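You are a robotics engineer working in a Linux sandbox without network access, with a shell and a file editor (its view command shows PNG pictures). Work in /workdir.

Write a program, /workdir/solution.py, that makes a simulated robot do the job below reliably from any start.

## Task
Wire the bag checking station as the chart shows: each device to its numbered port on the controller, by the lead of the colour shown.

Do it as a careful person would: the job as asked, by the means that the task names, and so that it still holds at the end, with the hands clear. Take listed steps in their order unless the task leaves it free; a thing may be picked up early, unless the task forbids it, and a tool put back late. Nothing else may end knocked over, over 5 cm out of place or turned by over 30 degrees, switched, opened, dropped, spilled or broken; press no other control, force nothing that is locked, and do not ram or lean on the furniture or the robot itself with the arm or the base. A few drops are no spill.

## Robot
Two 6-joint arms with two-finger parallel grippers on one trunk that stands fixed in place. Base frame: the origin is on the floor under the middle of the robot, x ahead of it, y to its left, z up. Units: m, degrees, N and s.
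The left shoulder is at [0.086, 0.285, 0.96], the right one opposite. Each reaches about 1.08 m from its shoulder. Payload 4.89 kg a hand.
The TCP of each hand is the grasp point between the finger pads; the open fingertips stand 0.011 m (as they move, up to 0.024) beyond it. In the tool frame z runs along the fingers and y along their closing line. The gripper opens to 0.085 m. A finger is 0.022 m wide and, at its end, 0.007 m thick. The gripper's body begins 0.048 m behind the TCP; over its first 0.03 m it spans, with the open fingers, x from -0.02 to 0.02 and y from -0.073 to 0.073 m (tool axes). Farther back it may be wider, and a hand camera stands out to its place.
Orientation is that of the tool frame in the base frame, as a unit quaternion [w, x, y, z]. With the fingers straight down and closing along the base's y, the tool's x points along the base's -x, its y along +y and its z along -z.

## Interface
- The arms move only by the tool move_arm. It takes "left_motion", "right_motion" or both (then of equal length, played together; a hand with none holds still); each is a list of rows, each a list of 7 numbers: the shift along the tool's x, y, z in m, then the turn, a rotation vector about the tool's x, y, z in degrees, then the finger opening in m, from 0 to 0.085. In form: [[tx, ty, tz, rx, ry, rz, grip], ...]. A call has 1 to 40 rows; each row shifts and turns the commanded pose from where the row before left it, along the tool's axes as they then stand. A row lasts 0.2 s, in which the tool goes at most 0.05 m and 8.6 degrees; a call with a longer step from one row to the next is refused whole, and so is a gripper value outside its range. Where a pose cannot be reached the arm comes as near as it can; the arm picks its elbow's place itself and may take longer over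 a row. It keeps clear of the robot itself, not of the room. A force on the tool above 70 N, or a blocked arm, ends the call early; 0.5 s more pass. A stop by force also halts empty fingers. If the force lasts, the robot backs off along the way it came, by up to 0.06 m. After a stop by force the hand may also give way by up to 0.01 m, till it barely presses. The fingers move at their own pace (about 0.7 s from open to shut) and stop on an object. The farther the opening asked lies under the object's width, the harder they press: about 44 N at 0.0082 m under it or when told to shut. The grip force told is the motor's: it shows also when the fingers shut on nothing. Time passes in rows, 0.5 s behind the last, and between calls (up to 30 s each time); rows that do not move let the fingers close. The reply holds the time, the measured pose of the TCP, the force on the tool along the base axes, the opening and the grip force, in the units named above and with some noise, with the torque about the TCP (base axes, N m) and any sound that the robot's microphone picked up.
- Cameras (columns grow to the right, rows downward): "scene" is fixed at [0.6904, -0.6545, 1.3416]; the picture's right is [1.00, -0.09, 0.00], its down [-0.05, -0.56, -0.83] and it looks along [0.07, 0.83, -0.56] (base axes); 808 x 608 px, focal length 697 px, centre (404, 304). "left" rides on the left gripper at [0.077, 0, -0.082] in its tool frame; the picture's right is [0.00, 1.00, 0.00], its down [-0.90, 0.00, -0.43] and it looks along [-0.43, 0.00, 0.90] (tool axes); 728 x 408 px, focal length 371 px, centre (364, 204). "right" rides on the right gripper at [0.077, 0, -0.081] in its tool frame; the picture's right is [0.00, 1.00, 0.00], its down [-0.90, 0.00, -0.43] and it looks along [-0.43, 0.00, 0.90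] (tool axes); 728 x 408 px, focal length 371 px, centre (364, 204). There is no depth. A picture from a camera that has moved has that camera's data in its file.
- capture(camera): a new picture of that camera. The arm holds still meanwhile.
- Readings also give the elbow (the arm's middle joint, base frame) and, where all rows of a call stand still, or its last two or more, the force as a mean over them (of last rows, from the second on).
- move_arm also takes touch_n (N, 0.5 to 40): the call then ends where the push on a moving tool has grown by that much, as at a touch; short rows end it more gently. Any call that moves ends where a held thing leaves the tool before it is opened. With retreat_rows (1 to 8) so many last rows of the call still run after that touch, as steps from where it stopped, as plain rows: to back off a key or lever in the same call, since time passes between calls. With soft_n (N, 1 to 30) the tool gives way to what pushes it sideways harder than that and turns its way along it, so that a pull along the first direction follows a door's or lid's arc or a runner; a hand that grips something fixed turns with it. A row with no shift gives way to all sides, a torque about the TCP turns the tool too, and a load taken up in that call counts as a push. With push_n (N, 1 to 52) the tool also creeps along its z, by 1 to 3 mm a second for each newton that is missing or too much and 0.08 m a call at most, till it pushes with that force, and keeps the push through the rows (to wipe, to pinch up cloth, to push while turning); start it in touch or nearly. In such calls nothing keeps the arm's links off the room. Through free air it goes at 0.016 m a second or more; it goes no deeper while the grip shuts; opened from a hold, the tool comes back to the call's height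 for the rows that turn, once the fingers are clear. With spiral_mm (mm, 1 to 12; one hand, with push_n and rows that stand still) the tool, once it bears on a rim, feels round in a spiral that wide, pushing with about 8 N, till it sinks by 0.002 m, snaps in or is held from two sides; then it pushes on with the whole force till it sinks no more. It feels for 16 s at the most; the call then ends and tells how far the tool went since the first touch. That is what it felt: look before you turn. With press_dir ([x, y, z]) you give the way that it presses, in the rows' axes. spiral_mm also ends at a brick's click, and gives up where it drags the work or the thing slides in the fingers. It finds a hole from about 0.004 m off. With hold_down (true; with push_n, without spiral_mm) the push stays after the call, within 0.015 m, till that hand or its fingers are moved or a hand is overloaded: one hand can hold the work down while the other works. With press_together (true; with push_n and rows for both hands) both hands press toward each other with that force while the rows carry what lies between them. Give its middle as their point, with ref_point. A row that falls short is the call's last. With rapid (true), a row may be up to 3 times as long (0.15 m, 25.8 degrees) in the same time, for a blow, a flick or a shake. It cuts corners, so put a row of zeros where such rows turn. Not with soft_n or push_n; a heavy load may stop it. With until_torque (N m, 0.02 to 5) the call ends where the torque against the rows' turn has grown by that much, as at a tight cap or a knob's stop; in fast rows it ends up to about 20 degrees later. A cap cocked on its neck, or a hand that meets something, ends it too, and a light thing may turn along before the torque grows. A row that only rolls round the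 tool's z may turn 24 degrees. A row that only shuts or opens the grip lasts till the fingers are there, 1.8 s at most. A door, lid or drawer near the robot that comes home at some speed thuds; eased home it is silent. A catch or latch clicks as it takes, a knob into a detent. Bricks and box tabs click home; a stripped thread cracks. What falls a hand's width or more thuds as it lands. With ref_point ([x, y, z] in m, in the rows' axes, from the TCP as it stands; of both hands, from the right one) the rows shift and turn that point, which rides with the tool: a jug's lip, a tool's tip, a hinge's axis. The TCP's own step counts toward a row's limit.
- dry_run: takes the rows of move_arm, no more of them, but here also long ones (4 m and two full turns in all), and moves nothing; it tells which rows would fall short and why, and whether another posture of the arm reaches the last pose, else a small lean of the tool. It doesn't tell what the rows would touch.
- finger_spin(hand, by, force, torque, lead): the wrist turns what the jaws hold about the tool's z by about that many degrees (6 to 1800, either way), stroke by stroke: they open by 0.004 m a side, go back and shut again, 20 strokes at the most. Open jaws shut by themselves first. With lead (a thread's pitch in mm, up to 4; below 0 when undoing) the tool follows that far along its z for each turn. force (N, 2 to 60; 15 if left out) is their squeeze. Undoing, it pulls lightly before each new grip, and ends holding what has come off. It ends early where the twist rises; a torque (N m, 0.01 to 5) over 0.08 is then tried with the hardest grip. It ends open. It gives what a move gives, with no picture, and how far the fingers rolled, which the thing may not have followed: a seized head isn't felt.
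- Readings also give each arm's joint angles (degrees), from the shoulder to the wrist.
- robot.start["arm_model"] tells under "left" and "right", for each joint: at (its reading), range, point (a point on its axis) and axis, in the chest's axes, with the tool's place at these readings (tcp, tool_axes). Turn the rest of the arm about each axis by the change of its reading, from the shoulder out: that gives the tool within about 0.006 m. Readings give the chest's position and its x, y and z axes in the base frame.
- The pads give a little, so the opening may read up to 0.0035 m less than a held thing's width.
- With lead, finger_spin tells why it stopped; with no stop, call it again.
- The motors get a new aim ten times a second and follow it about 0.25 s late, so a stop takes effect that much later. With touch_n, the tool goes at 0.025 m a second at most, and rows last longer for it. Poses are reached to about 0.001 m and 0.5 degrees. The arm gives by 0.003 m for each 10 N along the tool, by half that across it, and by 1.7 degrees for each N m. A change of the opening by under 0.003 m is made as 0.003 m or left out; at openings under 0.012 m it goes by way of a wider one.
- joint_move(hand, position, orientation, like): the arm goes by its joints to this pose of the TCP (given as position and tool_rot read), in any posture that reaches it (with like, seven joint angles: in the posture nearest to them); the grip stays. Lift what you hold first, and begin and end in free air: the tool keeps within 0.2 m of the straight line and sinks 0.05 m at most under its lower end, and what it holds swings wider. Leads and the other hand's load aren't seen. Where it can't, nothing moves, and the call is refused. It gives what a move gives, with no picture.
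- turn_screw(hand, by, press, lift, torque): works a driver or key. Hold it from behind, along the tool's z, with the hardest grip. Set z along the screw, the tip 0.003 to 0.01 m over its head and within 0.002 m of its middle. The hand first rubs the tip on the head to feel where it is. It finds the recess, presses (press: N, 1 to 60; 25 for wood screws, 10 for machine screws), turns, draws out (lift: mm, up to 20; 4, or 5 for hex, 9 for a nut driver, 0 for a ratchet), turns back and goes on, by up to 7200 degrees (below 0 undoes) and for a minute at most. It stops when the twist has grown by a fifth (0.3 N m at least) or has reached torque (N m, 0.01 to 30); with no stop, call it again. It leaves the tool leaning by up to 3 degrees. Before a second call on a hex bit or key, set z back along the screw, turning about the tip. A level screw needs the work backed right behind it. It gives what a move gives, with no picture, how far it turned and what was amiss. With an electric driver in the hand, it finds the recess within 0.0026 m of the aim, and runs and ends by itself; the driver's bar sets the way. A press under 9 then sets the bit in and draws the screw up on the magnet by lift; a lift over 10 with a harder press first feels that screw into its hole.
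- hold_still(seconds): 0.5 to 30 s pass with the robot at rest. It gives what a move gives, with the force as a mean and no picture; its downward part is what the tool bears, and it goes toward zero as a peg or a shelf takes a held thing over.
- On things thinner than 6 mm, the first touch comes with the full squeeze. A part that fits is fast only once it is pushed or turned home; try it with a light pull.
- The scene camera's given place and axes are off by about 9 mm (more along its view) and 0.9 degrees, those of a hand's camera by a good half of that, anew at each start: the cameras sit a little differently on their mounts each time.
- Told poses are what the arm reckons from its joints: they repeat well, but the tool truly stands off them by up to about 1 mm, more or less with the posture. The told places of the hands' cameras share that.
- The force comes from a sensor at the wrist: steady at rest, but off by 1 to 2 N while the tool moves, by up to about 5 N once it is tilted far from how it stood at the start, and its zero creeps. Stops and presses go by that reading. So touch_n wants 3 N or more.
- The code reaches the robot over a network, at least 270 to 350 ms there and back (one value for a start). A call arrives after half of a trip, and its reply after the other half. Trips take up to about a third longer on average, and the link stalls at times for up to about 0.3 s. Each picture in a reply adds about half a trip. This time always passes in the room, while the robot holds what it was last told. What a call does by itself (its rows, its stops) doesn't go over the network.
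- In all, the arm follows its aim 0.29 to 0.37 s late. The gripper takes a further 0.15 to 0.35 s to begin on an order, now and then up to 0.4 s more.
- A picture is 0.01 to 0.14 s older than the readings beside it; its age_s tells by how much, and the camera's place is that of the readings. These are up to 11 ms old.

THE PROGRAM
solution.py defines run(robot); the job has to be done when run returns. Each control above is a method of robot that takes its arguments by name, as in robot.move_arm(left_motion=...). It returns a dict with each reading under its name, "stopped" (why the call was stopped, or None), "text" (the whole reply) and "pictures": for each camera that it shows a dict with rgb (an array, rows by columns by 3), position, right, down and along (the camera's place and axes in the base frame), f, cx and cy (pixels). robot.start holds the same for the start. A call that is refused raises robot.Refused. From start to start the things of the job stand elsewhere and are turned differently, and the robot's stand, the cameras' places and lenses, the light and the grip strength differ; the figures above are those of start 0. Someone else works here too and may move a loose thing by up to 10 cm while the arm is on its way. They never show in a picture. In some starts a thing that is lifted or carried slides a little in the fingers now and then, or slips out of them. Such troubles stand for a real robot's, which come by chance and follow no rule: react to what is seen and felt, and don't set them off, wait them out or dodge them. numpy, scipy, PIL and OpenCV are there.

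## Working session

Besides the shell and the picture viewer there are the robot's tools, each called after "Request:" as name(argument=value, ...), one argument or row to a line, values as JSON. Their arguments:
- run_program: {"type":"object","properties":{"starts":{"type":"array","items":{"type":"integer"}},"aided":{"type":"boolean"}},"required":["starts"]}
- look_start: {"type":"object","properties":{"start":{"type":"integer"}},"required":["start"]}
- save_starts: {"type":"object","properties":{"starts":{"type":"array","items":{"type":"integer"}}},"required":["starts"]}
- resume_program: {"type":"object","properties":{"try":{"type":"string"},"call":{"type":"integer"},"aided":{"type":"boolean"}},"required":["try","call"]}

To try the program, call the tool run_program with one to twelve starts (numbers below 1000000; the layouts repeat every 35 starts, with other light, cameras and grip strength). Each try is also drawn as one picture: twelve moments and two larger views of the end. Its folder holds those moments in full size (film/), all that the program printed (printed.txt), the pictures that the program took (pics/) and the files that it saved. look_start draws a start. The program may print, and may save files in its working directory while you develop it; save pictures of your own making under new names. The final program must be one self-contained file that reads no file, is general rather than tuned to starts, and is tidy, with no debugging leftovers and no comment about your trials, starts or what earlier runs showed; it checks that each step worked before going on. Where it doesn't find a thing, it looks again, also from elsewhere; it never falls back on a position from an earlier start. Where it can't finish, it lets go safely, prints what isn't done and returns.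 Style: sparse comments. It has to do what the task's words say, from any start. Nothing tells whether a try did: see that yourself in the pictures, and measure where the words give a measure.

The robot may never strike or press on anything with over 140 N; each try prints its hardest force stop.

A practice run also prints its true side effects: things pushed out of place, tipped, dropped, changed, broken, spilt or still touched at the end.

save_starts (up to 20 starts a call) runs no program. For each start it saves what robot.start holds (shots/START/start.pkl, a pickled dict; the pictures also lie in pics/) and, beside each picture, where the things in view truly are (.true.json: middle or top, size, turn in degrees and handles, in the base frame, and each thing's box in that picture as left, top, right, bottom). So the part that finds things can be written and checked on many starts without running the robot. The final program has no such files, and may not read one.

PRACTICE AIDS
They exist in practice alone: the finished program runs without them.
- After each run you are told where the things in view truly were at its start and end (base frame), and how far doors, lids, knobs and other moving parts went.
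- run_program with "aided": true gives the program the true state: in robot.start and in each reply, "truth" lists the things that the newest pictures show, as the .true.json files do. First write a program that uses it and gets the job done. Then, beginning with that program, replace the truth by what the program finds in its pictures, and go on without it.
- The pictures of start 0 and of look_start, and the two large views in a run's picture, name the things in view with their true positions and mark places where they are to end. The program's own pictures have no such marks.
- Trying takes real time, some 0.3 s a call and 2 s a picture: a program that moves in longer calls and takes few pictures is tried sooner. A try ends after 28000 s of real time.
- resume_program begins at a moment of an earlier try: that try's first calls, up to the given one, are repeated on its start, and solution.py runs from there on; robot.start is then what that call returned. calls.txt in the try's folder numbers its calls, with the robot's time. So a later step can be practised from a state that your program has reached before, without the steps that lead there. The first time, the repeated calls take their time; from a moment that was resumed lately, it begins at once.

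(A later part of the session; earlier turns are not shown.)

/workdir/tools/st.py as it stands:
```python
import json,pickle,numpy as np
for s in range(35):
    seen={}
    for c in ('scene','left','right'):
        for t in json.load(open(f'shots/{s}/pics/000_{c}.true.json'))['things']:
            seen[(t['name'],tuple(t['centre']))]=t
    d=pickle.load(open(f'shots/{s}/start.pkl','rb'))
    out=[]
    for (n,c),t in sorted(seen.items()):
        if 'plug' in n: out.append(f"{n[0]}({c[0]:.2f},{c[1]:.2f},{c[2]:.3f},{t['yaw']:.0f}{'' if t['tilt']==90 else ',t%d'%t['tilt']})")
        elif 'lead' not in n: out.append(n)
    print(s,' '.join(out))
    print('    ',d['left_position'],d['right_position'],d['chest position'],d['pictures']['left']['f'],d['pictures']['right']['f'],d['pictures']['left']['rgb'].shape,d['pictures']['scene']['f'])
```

View /workdir/view/a.png

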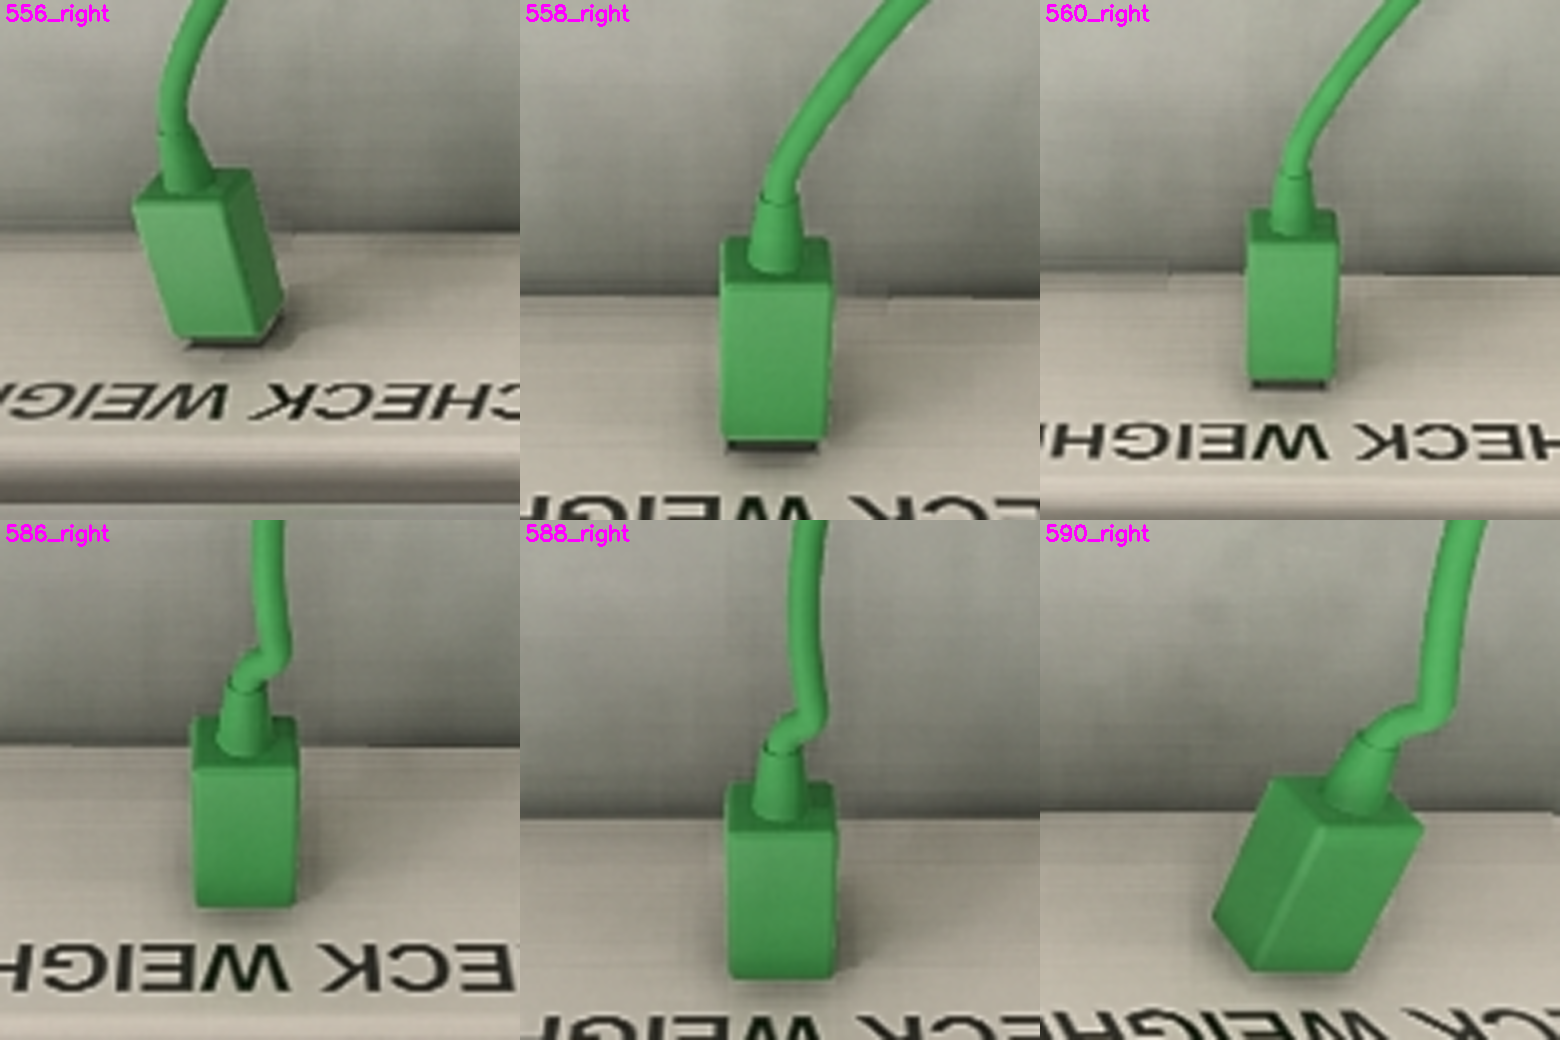

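```bash
cd /workdir; sed -n 1590,1668p solution.py; sed -n 1790,1971p solution.py
```

```text
        if self.arms.pose(hand)[0][2] > grasp.pose()[0][2] + 0.005:
            raise Trouble("the fingers came down on something")
        return touched

    def pick(self, hand, views, plug):
        """Shuts the fingers on the plug; gives it as it was last seen."""
        bench = self.benches[hand]
        earlier = plug_parts(plug)[:2]
        plug.pose[2] += bench.table - self.benches[views[0].hand].table
        near, plug = self.close_look(hand, plug, plug_grasp(plug))
        grasp = plan_grasp(bench, [*views, near], plug, 0.002, earlier)
        if grasp is None:
            raise Trouble("there is no room to take the plug")
        if self.come_down(hand, grasp, 0.005):
            place, axes = self.arms.pose(hand)
            self.arms.go({hand: [(place + 0.001 * UP, axes)]})
        self.arms.grip(hand, 0.0)
        return plug

    def hand_over(self, lead, plug, port):
        """Gets a plug that lies on its side into a hand by its other two faces; gives that hand and the plug."""
        handover = plan_handover(self.benches, map(other_than, self.hands_for(lead, port)), lead, plug)
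        giver, taker = handover.giver, other_than(handover.giver)
        _, plug = self.close_look(giver, plug, replace(handover.lift.pinches[0], point=plug.place))
        handover = plan_handover(self.benches, [giver], lead, plug)
        self.come_down(giver, handover.lift.pinches[0], 0.0)
        self.arms.grip(giver, 0.0)
        if not 0.005 < self.arms.width(giver) < 0.0105:
            raise Trouble("the fingers did not get the plug's tip by its flats")
        self.guarded(giver, handover.offer(self.arms.pose(giver)), within=0.002, touch_n=9)
        *approach, hold = handover.reach()
        self.arms.openings[taker] = plug_grasp(plug).opening
        self.guarded(taker, approach, within=0.002)
        if self.arms.feel(taker, hold[0] - self.arms.pose(taker)[0], step=0.003):
            raise Trouble("the fingers came down on something")
        self.arms.grip(taker, 0.0)
        if self.arms.width(taker) < 0.012:
            raise Trouble("the other hand did not get the plug")
        self.release(giver)
        self.arms.go({giver: [self.rest(giver)]}, within=0.02)
        return taker, handover.raised

    def rolled(self, hand, plug):
        """Whether the fingers have a square plug by the wrong faces or by its edges."""
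        return plug.shape == "square" and 0.013 < self.arms.width(hand) < 0.022 and abs(self.arms.width(hand) - plug.model.width) > 0.0013

    def holds(self, hand, plug):
        return -0.003 < self.arms.width(hand) - plug.model.width < 0.0015

    def carry(self, hand, plug, held, port):
        bench, (place, axes) = self.benches[hand], self.arms.pose(hand)
        ahead = tool_axes(bench.front.heading, TILT)
        standoff = bench.seat(port, plug.colour).place - bench.front.inward * (plug.model.tip + 0.018) - ahead @ held
        way = [(place + 0.02 * UP, axes),
               (bench.at(bench.front.along(place), max(bench.front.gap(place), 0.1), 0.1), axes),
               (bench.at(bench.front.along(standoff), 0.09, 0.1), ahead), (standoff, ahead)]
        self.guarded(hand, way, within=0.003, touch_n=9)
        if not self.holds(hand, plug):
            raise Trouble("the plug slipped out of the fingers")

    def aim(self, hand, plug, held, port):
        """Sets the held plug level and square before its port; gives its middle and its tip in tool axes."""
        front, view, (place, axes) = self.benches[hand].front, self.arms.look(hand), self.arms.pose(hand)
        seen = fit_held(view, plug, held)
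        port.place = sight_port(view, front, port)
        level = turn("z", front.heading) @ turn("y", seen.pose[4]) @ turn("z", -front.heading)
        square = turn("z", wrap(front.heading - heading_of(-axes[:, 0]))) @ level @ axes
        tip = (seen.tip() - place) @ axes
        self.guarded(hand, [(port.place - 0.004 * front.inward - square @ tip, square)], within=0.002)
        return (seen.place - place) @ axes, tip

    def push(self, hand, strokes, free, rockings=2):
        """Pushes till the plug snaps, easing off any force across its way and rocking it if it binds.

        free is the force with no load."""
        inward = self.benches[hand].front.inward
        rocking = [turn(axis, degrees) for axis, degrees in product("yz", (-3, 6, -3))]
        for stroke, rock in [*((stroke, np.eye(3)) for stroke in strokes), *((0.001, rock) for rock in rocking * rockings)]:
            if "snap" in self.arms.heard:

    def search(self, lead):
        """The lead's loose plugs: one about to go over the table's edge first, else the one nearest to the boxes."""
        bench = self.benches[lead.hand]
        for shift, out in ((0.0, 0.0), (0.09, 0.04), (-0.05, 0.08)):
            views = self.overview(lead.hand, shift, out)
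            plugs = self.loose_plugs(lead.hand, views, lead)
            if plugs or overhang(bench, views, lead.colour) is not None:
                return views, sorted(plugs, key=lambda plug: (not bench.at_edge(plug), bench.front.gap(plug.place)))
        raise DeadEnd("no loose plug was seen")

    def hands_for(self, lead, port):
        return [hand for hand in (lead.hand, other_than(lead.hand)) if self.benches[hand].serves(port)]

    def taker(self, lead, views, plug, port):
        """The hand that can take the plug as it lies and bring it to the port."""
        hands = [] if lead.tries("pick", plug.place) else self.hands_for(lead, port)
        return next((hand for hand in hands if plan_grasp(self.benches[hand], views, plug, 0.006)), None)

    def connect(self, lead, hand, views, plug, port):
        lead.tried.append(("pick", plug.place))
        plug = self.pick(hand, views, plug)
        if self.rolled(hand, plug):
            lead.tried.append(("rolled", plug.place))
            self.release(hand)
            hand, plug = self.hand_over(lead, plug, port)
        self.deliver(hand, plug, port)

    def deliver(self, hand, plug, port):
        if self.rolled(hand, plug) or not self.holds(hand, plug):
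            raise Trouble("the fingers did not get the plug by its sides")
        place, axes = self.arms.pose(hand)
        held = (plug.place - place) @ axes * [1, 0, 1]
        self.carry(hand, plug, held, port)
        port.used = port.in_doubt = True
        self.insert(hand, plug, held, port)
        port.seated, port.in_doubt = plug.colour, False
        self.release(hand)

    def step(self, lead):
        """Looks at a lead and does the next thing for it; a plug near the boxes is drawn out before its twin is fixed."""
        for port in lead.ports:
            if port.in_doubt:
                return self.review(lead, port)
        bench, (views, plugs), ready = self.benches[lead.hand], self.search(lead), []
        if not plugs:
            return self.haul(lead, views, overhang(bench, views, lead.colour))
        for plug in plugs:
            port, parting = self.port_for(lead, plug, plugs)
            hand = self.taker(lead, views, plug, port)
            if hand:
                ready.append(((bench.at_edge(plug), parting), hand, plug, port))
            elif not ready:
                takers = [self.benches[hand] for hand in self.hands_for(lead, port)]
                for reading in (plug, plug.turned_round()):
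                    remedy = Remedies(bench, views, lead, reading).best(takers)
                    if remedy:
                        return (self.lift if isinstance(remedy, Lift) else self.drag)(lead, remedy)
        if not ready:
            raise DeadEnd("no way to take a plug was found")
        _, hand, plug, port = max(ready, key=lambda option: option[0])
        self.connect(lead, hand, views, plug, port)

    # -------- all of them

    def stands_out(self, hand, seat):
        """How far a plug stands out of its port; None where it is not there."""
        bench, self.arms.openings[hand] = self.benches[hand], 0.085
        for aside, gap, tilt in ((0.0, 0.06, 10), (0.04, 0.05, 0), (-0.04, 0.08, 20)):
            pose = bench.at(bench.front.along(seat.place) + aside, gap, 0.15), tool_axes(bench.front.heading, tilt)
            if aside == 0 or bench.allows([pose], 0.085, 0.005):
                self.travel(hand, pose, within=0.02)
                found = plug_in_port(self.arms.look(hand), seat)
                if found.fit > 0.6:
                    return bench.front.gap(found.place) - bench.front.gap(seat.place)
        return None

    def draw_out(self, hand, seat, out):
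        """Takes a plug that hangs in its port's mouth by the body; gives it as it is then held."""
        inward = self.benches[hand].front.inward
        grasp = plug_grasp(seat)
        grasp.point -= out * inward + 0.004 * UP
        self.arms.openings[hand] = grasp.opening
        self.travel(hand, grasp.pose(0.04))
        self.guarded(hand, [grasp.pose()], within=0.002, touch_n=5.5)
        self.arms.grip(hand, 0.0)
        place, axes = self.arms.pose(hand)
        self.arms.go({hand: [(place - 0.02 * inward, axes)]}, step=0.005)
        return replace(seat, pose=np.r_[seat.place - (out + 0.02) * inward, seat.pose[3:]])

    def review(self, lead, port):
        """Looks whether the plug is right home; presses it there if it stands out a little, else puts it in anew."""
        hand, port.home, port.in_doubt = self.hands_for(lead, port)[0], False, False
        seat = self.benches[hand].seat(port, lead.colour)
        for tries_left in (2, 1, 0):
            out = self.stands_out(hand, seat)
            port.seated, port.home = ("", False) if out is None else (lead.colour, out < 0.0013)
            if port.home or not port.seated or not tries_left:
                return
            if out > 0.004:
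                port.seated, port.in_doubt = "", True
                self.deliver(hand, self.draw_out(hand, seat, out), port)
            else:
                behind = self.behind(hand, seat, port)
                self.arms.openings[hand] = behind.opening
                self.travel(hand, behind.pose(0.04))
                self.press_home(hand, seat, port)
                self.release(hand)

    def order(self):
        """The leads in the order in which a wired cord is least in the way of those that follow."""
        holds, cramped, stuck = {}, {}, {}
        for lead in self.leads:
            bench, views = self.benches[lead.hand], self.seen[lead.hand]
            holds[lead] = {plug: plug_holds(bench, views, plug) for plug in self.loose_plugs(lead.hand, views, lead)}
            cramped[lead] = not all(holds[lead].values())
            stuck[lead] = not all(ways or Remedies(bench, views, lead, plug).best([bench]) for plug, ways in holds[lead].items())

        @cache
        def hindrance(first, later):
            bench = self.benches[later.hand]
            wired = replace(bench, ports=[replace(port, seated=first.colour * (port in first.ports)) for port in self.ports])
            ends = [bench.front.along(port.place) for port in first.ports]
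            cord = cKDTree([bench.at(np.interp(gap, (0.07, 0.22), (end, np.mean(ends))), gap, 0.0)
                            for end, gap in product(ends, np.arange(0, 0.225, 0.005))])
            cost = (first.hand == later.hand) * (0.7 * cramped[later] + 2 * stuck[first] + 0.3 * (first.span < later.span))
            for plug, ways in holds[later].items():
                cost += np.clip(2 - cord.query(plug.place)[0] / 0.02, 0, 1) * (1.0 if bench.front.gap(plug.place) < 0.13 else 0.2)
                cost += 3 * (bool(ways) and not any(hold.fits(wired, 0.003) for hold in ways))
            return cost

        return min(permutations(self.leads), key=lambda order: sum(hindrance(*pair) for pair in combinations(order, 2)))

    def wire(self):
        order = self.order()
        for _ in range(6):
            for lead, loose in product(order, (2, 1)):
                for _ in range(9):
                    if len(lead.open_ports) != loose or "pop" in self.arms.heard or not self.attempt(self.step, lead):
                        break
            self.arms.heard.clear()
            for port, lead in product(self.ports, order):
                if port.used and port in lead.ports:
                    self.attempt(self.review, lead, port)
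            if all(port.home for port in self.ports) and "pop" not in self.arms.heard:
                return

    def attempt(self, action, lead, *more):
        """Tells whether it makes sense to go on with this lead."""
        try:
            action(lead, *more)
        except FAILURES as trouble:
            print(f"{lead.colour} lead: {trouble}")
            for hand in sorted(HANDS, key=self.arms.openings.get, reverse=True):
                with suppress(Trouble):
                    self.let_go(hand)
            if isinstance(trouble, DeadEnd):
                lead.tried.clear()
                return False
        return True

    def finish(self):
        for hand in self.benches:
            with suppress(Trouble):
                self.let_go(hand)
                self.arms.go({hand: [self.rest(hand)]}, within=0.03)
        if not self.leads:
            print("Not done: no lead is wired")
        for lead in self.leads:
            for port, name in zip(lead.ports, (f"the controller's port {lead.number}", "its device")):
                if not port.home:
                    print(f"Not done: the {lead.colour} lead is not home in {name}")


def run(robot):
    job = Job(robot)
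    try:
        job.survey()
        job.wire()
    except FAILURES as trouble:
        print(f"Stopped: {trouble}")
    job.finish()
```

```bash
cd /workdir; sed -n 395,500p runs/081_start730/calls.txt | tr '\n' ';'; echo; ls runs/081_start730; ls dev; cat dev/hook.py; cat tools/build.sh
```

```text
395 931.5 s capture;396 933.8 s move_arm;397 934.1 s capture;398 936.2 s move_arm;399 936.5 s capture;400 941.0 s move_arm;401 944.6 s move_arm;402 944.9 s capture;403 947.0 s move_arm;404 949.8 s move_arm;405 951.0 s move_arm;406 952.9 s move_arm;407 960.7 s move_arm;408 961.0 s capture;409 962.4 s move_arm;410 964.9 s move_arm;411 966.3 s move_arm;412 967.9 s move_arm;413 970.0 s move_arm;414 975.8 s move_arm;415 976.1 s capture;416 979.0 s move_arm;417 979.3 s capture;418 982.7 s move_arm;419 983.0 s capture;420 984.9 s move_arm;421 985.2 s capture;422 988.6 s move_arm;423 988.9 s capture;424 991.0 s move_arm;425 991.2 s capture;426 994.6 s move_arm;427 994.9 s capture;428 996.5 s move_arm;429 996.7 s capture;430 998.3 s move_arm;431 998.6 s capture;432 1002.0 s move_arm;433 1006.1 s move_arm;434 1006.4 s capture;435 1008.4 s move_arm;436 1008.7 s capture;437 1012.0 s move_arm;438 1012.3 s capture;439 1014.3 s move_arm;440 1015.6 s move_arm;441 1017.6 s move_arm;442 1019.6 s move_arm;443 1021.3 s move_arm;444 1027.0 s move_arm;445 1027.3 s capture;446 1030.0 s move_arm;447 1030.3 s capture;448 1033.6 s move_arm;449 1036.2 s move_arm;450 1036.5 s capture;451 1038.5 s move_arm;452 1038.8 s capture;453 1042.2 s move_arm;454 1042.5 s capture;455 1044.5 s move_arm;456 1044.7 s capture;457 1048.1 s move_arm;458 1048.4 s capture;459 1049.9 s move_arm;460 1050.2 s capture;461 1051.8 s move_arm;462 1052.1 s capture;463 1055.4 s move_arm;464 1055.7 s capture;465 1059.1 s move_arm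;466 1063.1 s move_arm;467 1063.4 s capture;468 1066.8 s move_arm;469 1067.0 s capture;470 1069.0 s move_arm;471 1069.3 s capture;472 1071.2 s move_arm;473 1072.6 s move_arm;474 1074.4 s move_arm;475 1076.3 s move_arm;476 1078.3 s move_arm;477 1083.9 s move_arm;478 1084.1 s capture;479 1086.1 s move_arm;480 1086.4 s capture;481 1089.8 s move_arm;482 1092.3 s move_arm;483 1092.6 s capture;484 1096.0 s move_arm;485 1096.3 s capture;486 1098.2 s move_arm;487 1098.5 s capture;488 1100.5 s move_arm;489 1100.8 s capture;490 1104.1 s move_arm;491 1104.4 s capture;492 1106.0 s move_arm;493 1106.3 s capture;494 1109.7 s move_arm;495 1110.0 s capture;496 1111.5 s move_arm;497 1111.8 s capture;498 1115.2 s move_arm;499 1119.3 s move_arm;500 1119.6 s capture;
calls.txt
film
film.png
pics
printed.txt
solution.py
base.py
e1.py
e10.py
e11.py
e12.py
e13.py
e2.py
e20.py
e21.py
e22.py
e23.py
e24.py
e25.py
e26.py
e3.py
e4.py
e5.py
e6.py
e7.py
e8.py
e9.py
hook.py
off.py
p.py
st.py


# ---------------- development logging
import pickle, time as _time
class _Rec:
    def __init__(s, robot): s.r = robot; s.start = robot.start; s.Refused = robot.Refused; s.log = [('start', {}, s.strip(robot.start))]; s.n = 0
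    def strip(s, r):
        r = dict(r)
        if r.get('pictures'): r['pictures'] = {c: {k: v for k, v in p.items() if k != 'rgb'} for c, p in r['pictures'].items()}
        return r
    def __getattr__(s, name):
        def call(**kw):
            r = getattr(s.r, name)(**kw); s.log.append((name, kw, s.strip(r))); _N[0] = len(s.log) - 1; _LAST[0] = r
            return r
        return call
_N = [0]; _LAST = [None]; _OUT = []
def _f(x):
    if isinstance(x, Plug): return f"{x.colour[0]}({x.pose[0]:.4f},{x.pose[1]:.4f},{x.pose[2]:.4f} h{x.pose[3]:.0f} p{x.pose[4]:.0f} r{x.pose[5]:.0f} f{x.fit:.2f})"
    if isinstance(x, Grasp): return f"G({x.point[0]:.3f},{x.point[1]:.3f} h{x.heading:.0f} t{x.tilt:.0f} w{x.opening:.3f} c{x.crowding:.0f})"
    if isinstance(x, Drag): return f"D(s{x.site.length:.3f} {_f(x.pinches[0])} swing{x.swing:.0f} draw{x.draw} -> {_f(x.landed())})"
    if isinstance(x, Lift): return f"L({_f(x.pinches[0])} swing{x.swing:.0f} draw0 -> {_f(x.landed())})"
    if isinstance(x, Port): return f"P({x.place[1]:.4f},{x.place[2]:.4f})"
    if isinstance(x, Lead): return x.colour
    if isinstance(x, (View, Bench, Front, Job, Arms, Remedies)): return ''
    if isinstance(x, np.ndarray): return str(np.round(x, 4).tolist()) if x.size < 5 else f'[{len(x)}]'
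    if isinstance(x, (list, tuple)): return ' '.join(filter(None, map(_f, x[:4])))
    if isinstance(x, float): return f'{x:.4f}'
    return str(x)
def _say(*a): _OUT.append(f'{_N[0]:3d} ' + ' '.join(map(str, a)))
def _spy(owner, name, args=False, result=True, pre=False, post=None):
    get = owner.get if isinstance(owner, dict) else lambda n: getattr(owner, n, None)
    f = get(name)
    if f is None: return
    def g(*a, **k):
        if pre: _say(name.upper(), _f([x for x in a if _f(x)]))
        try: r = f(*a, **k)
        except Exception as e:
            if not getattr(e, 'said', 0): _say('  !!', name, e if isinstance(e, Trouble) else __import__('traceback').format_exc()); e.said = 1
            raise
        if result: _say(' ', name, _f(a) if args else '', '->', _f(r), post(*a) if post else '')
        return r
    owner.__setitem__(name, g) if isinstance(owner, dict) else setattr(owner, name, g)
_G = globals()
for _n in ('find_plugs', 'plan_grasp', 'look_again', 'fit_held', 'sight_port', 'cord_offset', 'overhang', 'hanging_pinch'): _spy(_G, _n)
for _n in ('step', 'connect', 'press_home', 'hand_over', 'shed'): _spy(Job, _n, result=False, pre=True)
_spy(Remedies, 'best'); _spy(Job, 'order')
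for _n in ('haul', 'lift', 'drag', 'pick', 'carry', 'insert', 'draw_out'): _spy(Job, _n, result=False)
_spy(Job, 'review', result=False); _spy(Job, 'stands_out', args=True); _spy(_G, 'plug_in_port')
_spy(Job, 'come_down'); _spy(Job, 'comes_free'); _spy(Job, 'touch_table', post=lambda s, h: s.benches[h].table)
_spy(Arms, 'grip', args=True, post=lambda s, h, o: (s.width(h), s.reading[h + '_gripper_force']))
_spy(Arms, 'feel', post=lambda s, h, *a: f"{s.pose(h)[0]} F{s.reading[h + '_wrist_force']}")
_play = Arms.play
def _p(s, m, **o):
    r = _play(s, m, **o); h = list(m)[0]
    if 'push_n' in o or s.reading.get('heard') or o.get('touch_n') == 36 or (r and o.get('touch_n', 99) > 5): _say('  play', 'spiral' if 'push_n' in o else o.get('touch_n'), s.pose(h)[0], s.reading[h + '_wrist_force'], s.reading.get('heard'), (s.reading['stopped'] or '')[26:90])
    return r
Arms.play = _p
_wire = Job.wire
def _w(j):
    pickle.dump((j.arms.mounts, {h: (b.front.point, b.front.heading, b.table) for h, b in j.benches.items()}, [(p.place, p.shape, p.on_controller) for p in j.ports]), open('state.pkl', 'wb'))
    _say('LEADS', [(int(l.number), l.colour, _f(l.ports)) for l in j.leads]); _wire(j)
Job.wire = _w
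_run = run
def run(robot):
    rec = _Rec(robot)
    try: _run(rec)
    finally:
        _say('END t', _LAST[0].get('t'), 'cpu', round(_time.process_time(), 1))
        pickle.dump(rec.log, open('log.pkl', 'wb')); open('trace.txt', 'w').write('\n'.join(_OUT) + '\n')
#!/bin/bash
cd /workdir; cat src/*.py "$@" > solution.py; python -c "import ast;ast.parse(open('solution.py').read())"; python -m pyflakes solution.py 2>/dev/null | head; wc -l solution.py
```

```bash
cd /workdir; cp solution.py /tmp/final_35of35.py; md5sum /tmp/final_35of35.py; cat > solution.py <<'E'
def run(robot):
    s = robot.start
    for k in ("t", "right_position", "right_tool_rot", "right_gripper_width", "right_gripper_force", "right_wrist_force"):
        print(k, s.get(k))
    robot.capture(camera="right")
    robot.capture(camera="scene")
E
grep -n "TILT =\|^def plug_grasp" -A6 /tmp/final_35of35.py | head -40; grep -n "class Model" -A25 /tmp/final_35of35.py | head -60; grep -n "Model(" /tmp/final_35of35.py
```

```text
4ede5460a848195d41763044a103f057  /tmp/final_35of35.py
964:def plug_grasp(plug, play=0.008, shift=0.0):
965-    """A hold from which the plug can be pushed in, with this play on each side of it."""
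966-    return Grasp(plug.place + turn("z", plug.heading) @ [-0.002, shift, -0.002], plug.heading, TILT, plug.model.width + 2 * play)
967-
968-
969-def plan_grasp(bench, views, plug, spare, earlier=()):
970-    """The least crowded way to take the plug for pushing it in, if there is a free one."""
507:class Model:
508-    """A plug about the middle of its body, x toward its tip."""
509-
510-    def __init__(self, shape, length, width, height, tip):
511-        self.length, self.width, self.height, self.tip = length, width, height, tip
512-        half = length / 2
513-        self.boot = np.vstack([ring(-half, 0.0036), ring(-half - 0.011, 0.0026), ring(-half - 0.016, 0.0026)])
514-        if shape == "square":
515-            self.body = rounded_box((half, width / 2, height / 2), 0.0012)
516-            self.metal = box_corners((half, half + tip), (-0.006, 0.006), (-0.004, 0.004))
517-        else:
518-            self.body = np.vstack([ring(half, width / 2), ring(-half + 0.001, width / 2), ring(-half, width / 2 - 0.001)])
519-            self.metal = np.vstack([ring(half, 0.0028), ring(half + tip, 0.002)])
520-
521-
522-MODELS = {"square": Model("square", 0.028, 0.016, 0.014, 0.012), "round": Model("round", 0.028, 0.014, 0.014, 0.009)}
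523-
524-
525-@dataclass(eq=False)
526-class Plug:
527-    """pose holds the body's middle, then heading, pitch (tip up) and roll."""
528-    colour: str
529-    shape: str
530-    pose: np.ndarray
531-    fit: float = 0.0
532-
522:MODELS = {"square": Model("square", 0.028, 0.016, 0.014, 0.012), "round": Model("round", 0.028, 0.014, 0.014, 0.009)}
```

Request:
resume_program(
  try="081_start730",
  call=442,
)

```text
start 730: the program ran to its end; ended at 1021 s after 2 calls; force stops 0; side effects: check green lead is still touched; picture: runs/082_start730/film.png
truly, at the start (base frame, m): blue lead middle [0.697, 0.268, 0.743]; blue plug middle [0.661, 0.136, 0.747], turned 174.0 degrees; blue plug middle [0.709, 0.131, 0.747], turned 174.0 degrees; yellow lead middle [0.68, -0.13, 0.743]; yellow plug middle [0.667, 0.035, 0.747], turned -4.0 degrees; yellow plug middle [0.715, 0.031, 0.747], turned -4.0 degrees; red lead middle [0.836, 0.374, 0.743]; red plug middle [0.83, 0.229, 0.747], turned 156.0 degrees; red plug middle [0.874, 0.209, 0.747], turned 157.0 degrees; green lead middle [0.845, -0.188, 0.743]; green plug middle [0.796, -0.063, 0.747], turned 17.0 degrees; green plug middle [0.842, -0.049, 0.747], turned 17.0 degrees
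truly, at the end (base frame, m): blue lead middle [0.756, 0.255, 0.757]; blue plug middle [0.872, 0.185, 0.778], turned -90.0 degrees; blue plug middle [0.872, 0.314, 0.778], turned -87.0 degrees; yellow lead middle [0.74, -0.038, 0.758]; yellow plug middle [0.87, 0.135, 0.779], turned -90.0 degrees; yellow plug middle [0.871, -0.235, 0.778], turned -90.0 degrees; red lead middle [0.771, 0.278, 0.757]; red plug middle [0.87, 0.086, 0.778], turned -92.0 degrees; red plug middle [0.87, 0.455, 0.778], turned -90.0 degrees; green lead middle [0.769, 0.024, 0.762]; green plug middle [0.871, 0.035, 0.778], turned -92.0 degrees; green plug middle [0.869, -0.096, 0.777], turned -88.0 degrees; new wheel middle [0.905, -0.415, 0.752], turned -90.0 degrees; wiring chart middle [1.13, 0.057, 0.873], turned -96.0 degrees
t 1019.6
right_position [0.8267, -0.0947, 0.7981]
right_tool_rot [0.173, -0.001, 0.985, -0.002]
right_gripper_width 0.0
right_gripper_force 34.6
right_wrist_force [-1.2, 2.5, 0.8]
```

```bash
cd /workdir; cp /tmp/final_35of35.py solution.py; md5sum solution.py; ls runs/082_start730/pics; cat runs/082_start730/printed.txt
```

```text
4ede5460a848195d41763044a103f057  solution.py
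496_right.json
496_right.png
497_scene.json
497_scene.png
t 1019.6
right_position [0.8267, -0.0947, 0.7981]
right_tool_rot [0.173, -0.001, 0.985, -0.002]
right_gripper_width 0.0
right_gripper_force 34.6
right_wrist_force [-1.2, 2.5, 0.8]
```

View /workdir/runs/082_start730/pics/496_right.png

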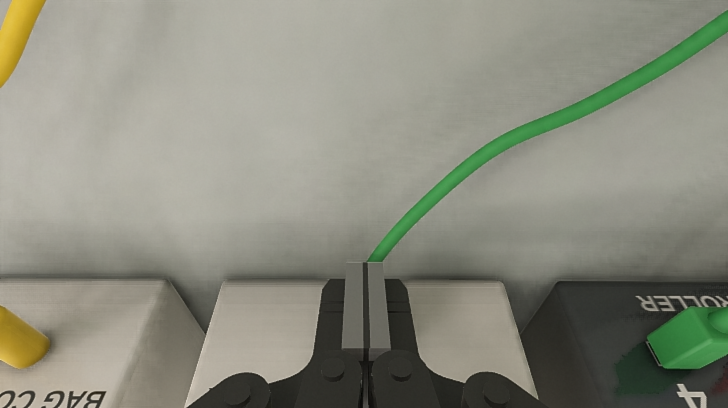

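```bash
cd /workdir; cat dev/st.py; echo ------; cat dev/e26.py; echo ------; cat dev/e25.py; echo -----; grep -n "class Grasp" -A42 solution.py; grep -n "def plug_in_port" -A16 solution.py; grep -n "def seat" -A8 solution.py; ls src; ls -d runs/*/state.pkl | sed 's/.*start//; s/\/.*//' | awk '$1%35==30'; grep -l PRESS_HOME runs/*/trace.txt
```

```text
STATE=({'left': [0.00022331203512845796, 0.0036273672534583652, 0.0055155484465082665, 0.013270248132401076, 0.00242091262033036, -0.002617376041813845], 'right': [0.0017685244116409007, 0.00043186595380893995, 0.007556051129808688, 0.007272309825828666, 0.007113818148017948, -0.006089230049517772]}, {'left': [[0.8851334740961985, 0.1391108764593262, 0.7995205661076596], -0.1534205410598936, 0.7400565713070676], 'right': [[0.884618867188138, 0.13911547812894762, 0.7995205661076596], 0.13388311115690474, 0.7389565713070676]}, [[[0.8862488853944025, 0.5556666168108894, 0.7775270113604619], 'round', False], [[0.885872896996004, 0.4152519321912687, 0.7776967748123697], 'square', False], [[0.8855240207323383, 0.28496240532672873, 0.7777128320503525], 'square', True], [[0.8853898806754241, 0.2348671527426347, 0.7777220120597175], 'round', True], [[0.8852557737843674, 0.18478428610833264, 0.7777139697987131], 'round', True], [[0.8851218234935674, 0.13475990259676218, 0.7776487170028976], 'square', True], [[0.8849321454001499, 0.00504713644334176, 0.7778912059533886], 'square', False], [[0.8852601322757118, -0.13531582151295563, 0.7781330978367023], 'round', False]])
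ARM={'arm_model': {'left': {'at': [-9.17, -5.88, 0.0, 100.2, 94.37, 90.01, -9.2], 'range': [[-170.0, 170.0], [-95.0, 112.0], [0.0, 0.0], [2.0, 164.0], [-66.0, 273.0], [-170.0, 170.0], [-175.0, 175.0]], 'point': [[0.06, 0.42, 0.0], [0.082, 0.2838, 0.0], [0.082, 0.2838, 0.0], [0.0182, 0.4062, 0.4228], [0.4041, 0.4685, 0.3932], [0.4243, 0.3431, 0.3932], [0.5231, 0.3591, 0.2933]], 'axis': [[0.0, 0.0, -1.0], [-0.1594, 0.9872, 0.0], [0.0, 0.0, 0.0], [-0.1594, 0.9872, 0.0], [0.1594, -0.9872, 0.0], [0.9872, 0.1594, 0.0007], [-0.0007, -0.0003, 1.0]], 'slides': [False, False, False, False, False, False, False], 'tcp': [0.5232, 0.3591, 0.1512], 'tool_axes': [[-1.0, 0.0004, -0.0007], [0.0004, 1.0, 0.0003], [0.0007, 0.0003, -1.0]]}, 'right': {'at': [21.99, 13.13, 0.0, 79.94, 93.2, 90.03, 21.92], 'range': [[-170.0, 170.0], [-95.0, 112.0], [0.0, 0.0], [2.0, 164.0], [-66.0, 273.0], [-170.0, 170.0], [-175.0, 175.0]], 'point': [[0.06, -0.42, 0.0], [0.0083, -0.292, 0.0], [0.0083, -0.292, 0.0], [0.1469, -0.3773, 0.4139], [0.5099, -0.2308, 0.3928], [0.4624, -0.113, 0.3928], [0.5553, -0.0756, 0.293]], 'axis': [[0.0, 0.0, 1.0], [-0.3744, 0.9273, 0.0], [0.0, 0.0, 0.0], [-0.3744, 0.9273, 0.0], [0.3744, -0.9273, 0.0], [-0.9273, -0.3744, -0.0021], [0.0021, 0.0003, -1.0]], 'slides': [False, False, False, False, False, False, False], 'tcp': [0.5556, -0.0755, 0.151], 'tool_axes': [[-1.0, -0.0012, -0.0021], [-0.0012, 1.0, 0.0003], [0.0021, 0.0003, -1.0]]}}, 'chest position': [0.0004, 0.0002, 0.9599], 'chest axes': [[1.0, 0.0, -0.0003], [0.0, 1.0, -0.0001], [0.0003, 0.0001, 1.0]]}
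_L=Linkage.__init__
Linkage.__init__=lambda s,st,h:_L(s,ARM,h)
def restore(robot, seated=''):
    job = Job(robot); A = job.arms
    M, B, P = STATE
    A.mounts.update({h: np.array(m) for h, m in M.items()}); job.ports += [Port(np.array(p[0]), *p[1:]) for p in P]
    job.benches = {h: Bench(Front(np.array(b[0]), b[1]), b[2], job.ports, job.linkages[h]) for h, b in B.items()}
    p = job.ports
    job.leads = [Lead('blue', 1, [p[2], p[1]], 'left'), Lead('yellow', 2, [p[3], p[7]], 'right'), Lead('red', 3, [p[4], p[0]], 'left'), Lead('green', 4, [p[5], p[6]], 'right')]
    for lead in job.leads:
        for port in lead.ports:
            if str(p.index(port)) in seated: port.seated = lead.colour; port.used = True
    for h in HANDS: A.openings[h] = 0.0 if A.reading[h + '_gripper_force'] > 10 else min(0.085, A.width(h))
    return job
SEATED='0123457'; LEAD=3
------

def _only(job): pass
Job.wire = _only
------

def run(robot):
    job = restore(robot, SEATED)
    pickle.dump((job.arms.mounts, {h: (b.front.point, b.front.heading, b.table) for h, b in job.benches.items()}, [(p.place, p.shape, p.on_controller) for p in job.ports]), open('state.pkl', 'wb'))
    A = job.arms
    for k, pi, pull in ((0, 2, 0.011), (3, 5, 0.013), (2, 4, 0.009), (3, 6, 0.014), (1, 7, 0.010)):
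        lead, port = job.leads[k], job.ports[pi]
        hand = job.hands_for(lead, port)[0]; bench = job.benches[hand]; seat = bench.seat(port, lead.colour)
        g = plug_grasp(seat); g.point -= 0.004 * UP
        A.openings[hand] = g.opening; job.travel(hand, g.pose(0.04)); A.go({hand: [g.pose()]}, within=0.002); A.grip(hand, 0.0)
        p, ax = A.pose(hand); A.go({hand: [(p - (pull - 0.003) * bench.front.inward, ax)]}, step=0.002)
        job.release(hand); A.heard.clear()
        _say('PULLED', lead.colour, pi, pull)
        job.attempt(job.review, lead, port)
        for _ in range(5):
            if not lead.open_ports or not job.attempt(job.step, lead): break
    for lead in job.leads:
        for port in lead.ports: job.attempt(job.review, lead, port)
    job.finish()
-----
941:class Grasp:
942-    """point is where the middle between the fingertips goes."""
943-    point: np.ndarray
944-    heading: float
945-    tilt: float
946-    opening: float
947-    crowding: float = 0.0
948-
949-    def pose(self, back=0.0):
950-        axes = tool_axes(self.heading, self.tilt)
951-        return self.point - axes[:, 2] * (fingertip(self.opening) + back), axes
952-
953-    def fits(self, bench, spare):
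954-        return bench.allows([bench.above(self.pose(0.05)), self.pose(0.05), self.pose()], self.opening, spare)
955-
956-    def swept(self, left, right):
957-        """Points that the fingers pass as they come down and shut on a thing reaching this far to each side."""
958-        outer = self.opening / 2 + 0.007
959-        across = np.r_[np.arange(-outer, -right, 0.0015), np.arange(outer, left, -0.0015)]
960-        local = box_corners(np.linspace(-0.011, 0.011, 9), across, np.arange(0, -0.045, -0.002))
961-        return self.point + local @ self.pose()[1].T
962-
963-
964-def plug_grasp(plug, play=0.008, shift=0.0):
965-    """A hold from which the plug can be pushed in, with this play on each side of it."""
966-    return Grasp(plug.place + turn("z", plug.heading) @ [-0.002, shift, -0.002], plug.heading, TILT, plug.model.width + 2 * play)
967-
968-
969-def plan_grasp(bench, views, plug, spare, earlier=()):
970-    """The least crowded way to take the plug for pushing it in, if there is a free one."""
971-    clutter, half = Clutter(views, plug.place, plug.colour, [*plug_parts(plug)[:2], *earlier]), plug.model.width / 2
972-    over = box_corners(np.arange(-0.012, 0.027, 0.002), (-0.002, 0.002), (0.006, 0.009, 0.012))
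973-    under = box_corners(np.arange(-0.013, 0.01, 0.001), (-half - 0.001, -half, half, half + 0.001), (-0.005, -0.003))
974-    grasps = []
975-    for play, shift in ((0.008, 0), (0.006, 0), (0.006, 0.003), (0.006, -0.003), (0.004, 0), (0.004, 0.0015), (0.004, -0.0015)):
976-        grasp = plug_grasp(plug, play, shift)
977-        passed = [grasp.swept(half - shift + 0.002, half + shift + 0.002), plug.points(over), plug.points(under)]
978-        grasp.crowding = clutter.taken(np.vstack(passed)).sum()
979-        if grasp.crowding <= 20 and grasp.fits(bench, spare):
980-            grasps.append(grasp)
981-    return min(grasps, key=lambda grasp: max(grasp.crowding, 3), default=None)
982-
983-
782:def plug_in_port(view, seat):
783-    """The plug where it shows in its port, home or part way out."""
784-    guesses = [Plug(seat.colour, seat.shape, np.r_[seat.points([-out, 0, 0]), seat.pose[3:]]) for out in (0.0, 0.006)]
785-    return max((fit_plug([view], guess, [0.004, 0.002, 0.0003, 5, 2, 2]) for guess in guesses), key=lambda found: found.fit)
786-
787-
788-def snared(view):
789-    """Whether a cord hangs on the raised hand: it then shows as a thick streak from the fingers' roots."""
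790-    thick = [cv2.morphologyEx(colour_mask(view, colour), cv2.MORPH_OPEN, disc(5), borderValue=0) for colour in HUES]
791-    return any(top + height > len(mask) - 9 and height > 75 and area < 0.35 * height ** 2
792-               for mask in thick for _, top, _, height, area in cv2.connectedComponentsWithStats(mask)[2][1:])
793-
794-
795-def cord_offset(view, colour, pinch, height):
796-    """The shift across the fingers that brings the cord midway between them."""
797-    across, steps = toward(pinch.heading + 90), np.arange(-0.008, 0.0081, 0.0005)
798-    middle = pinch.point * [1, 1, 0] + height * UP - 0.006 * (pinch.tilt > 0) * toward(pinch.heading)
904:    def seat(self, port, colour):
905-        """The plug as it sits when it is home."""
906-        middle = self.front.at(self.front.along(port.place), port.place[2]) - self.front.inward * MODELS[port.shape].length / 2
907-        return Plug(colour, port.shape, np.r_[middle, self.front.heading, 0, 0])
908-
909-
910-class Clutter:
911-    """Tells where leads may be, leaving out the given pieces of the own one and what is thinner than thickness."""
912-
00_head.py
10_view.py
15_colour.py
20_station.py
25_chart.py
30_plug.py
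35_table.py
40_plan.py
50_arms.py
60_job.py
205
310
runs/019_start1/trace.txt
runs/020_start1/trace.txt
runs/021_start49/trace.txt
runs/021_start54/trace.txt
runs/021_start55/trace.txt
runs/021_start62/trace.txt
runs/021_start64/trace.txt
runs/021_start66/trace.txt
runs/021_start67/trace.txt
runs/026_start102/trace.txt
runs/026_start74/trace.txt
runs/026_start76/trace.txt
runs/026_start84/trace.txt
runs/026_start94/trace.txt
runs/035_start190/trace.txt
runs/038_start224/trace.txt
runs/041_start209/trace.txt
runs/050_start247/trace.txt
runs/050_start260/trace.txt
runs/050_start270/trace.txt
runs/050_start277/trace.txt
runs/052_start289/trace.txt
runs/054_start296/trace.txt
runs/054_start306/trace.txt
runs/059_start364/trace.txt
runs/070_start341/trace.txt
runs/071_start336/trace.txt
runs/071_start399/trace.txt
runs/073_start337/trace.txt
runs/078_start481/trace.txt
runs/078_start504/trace.txt
runs/078_start516/trace.txt
```

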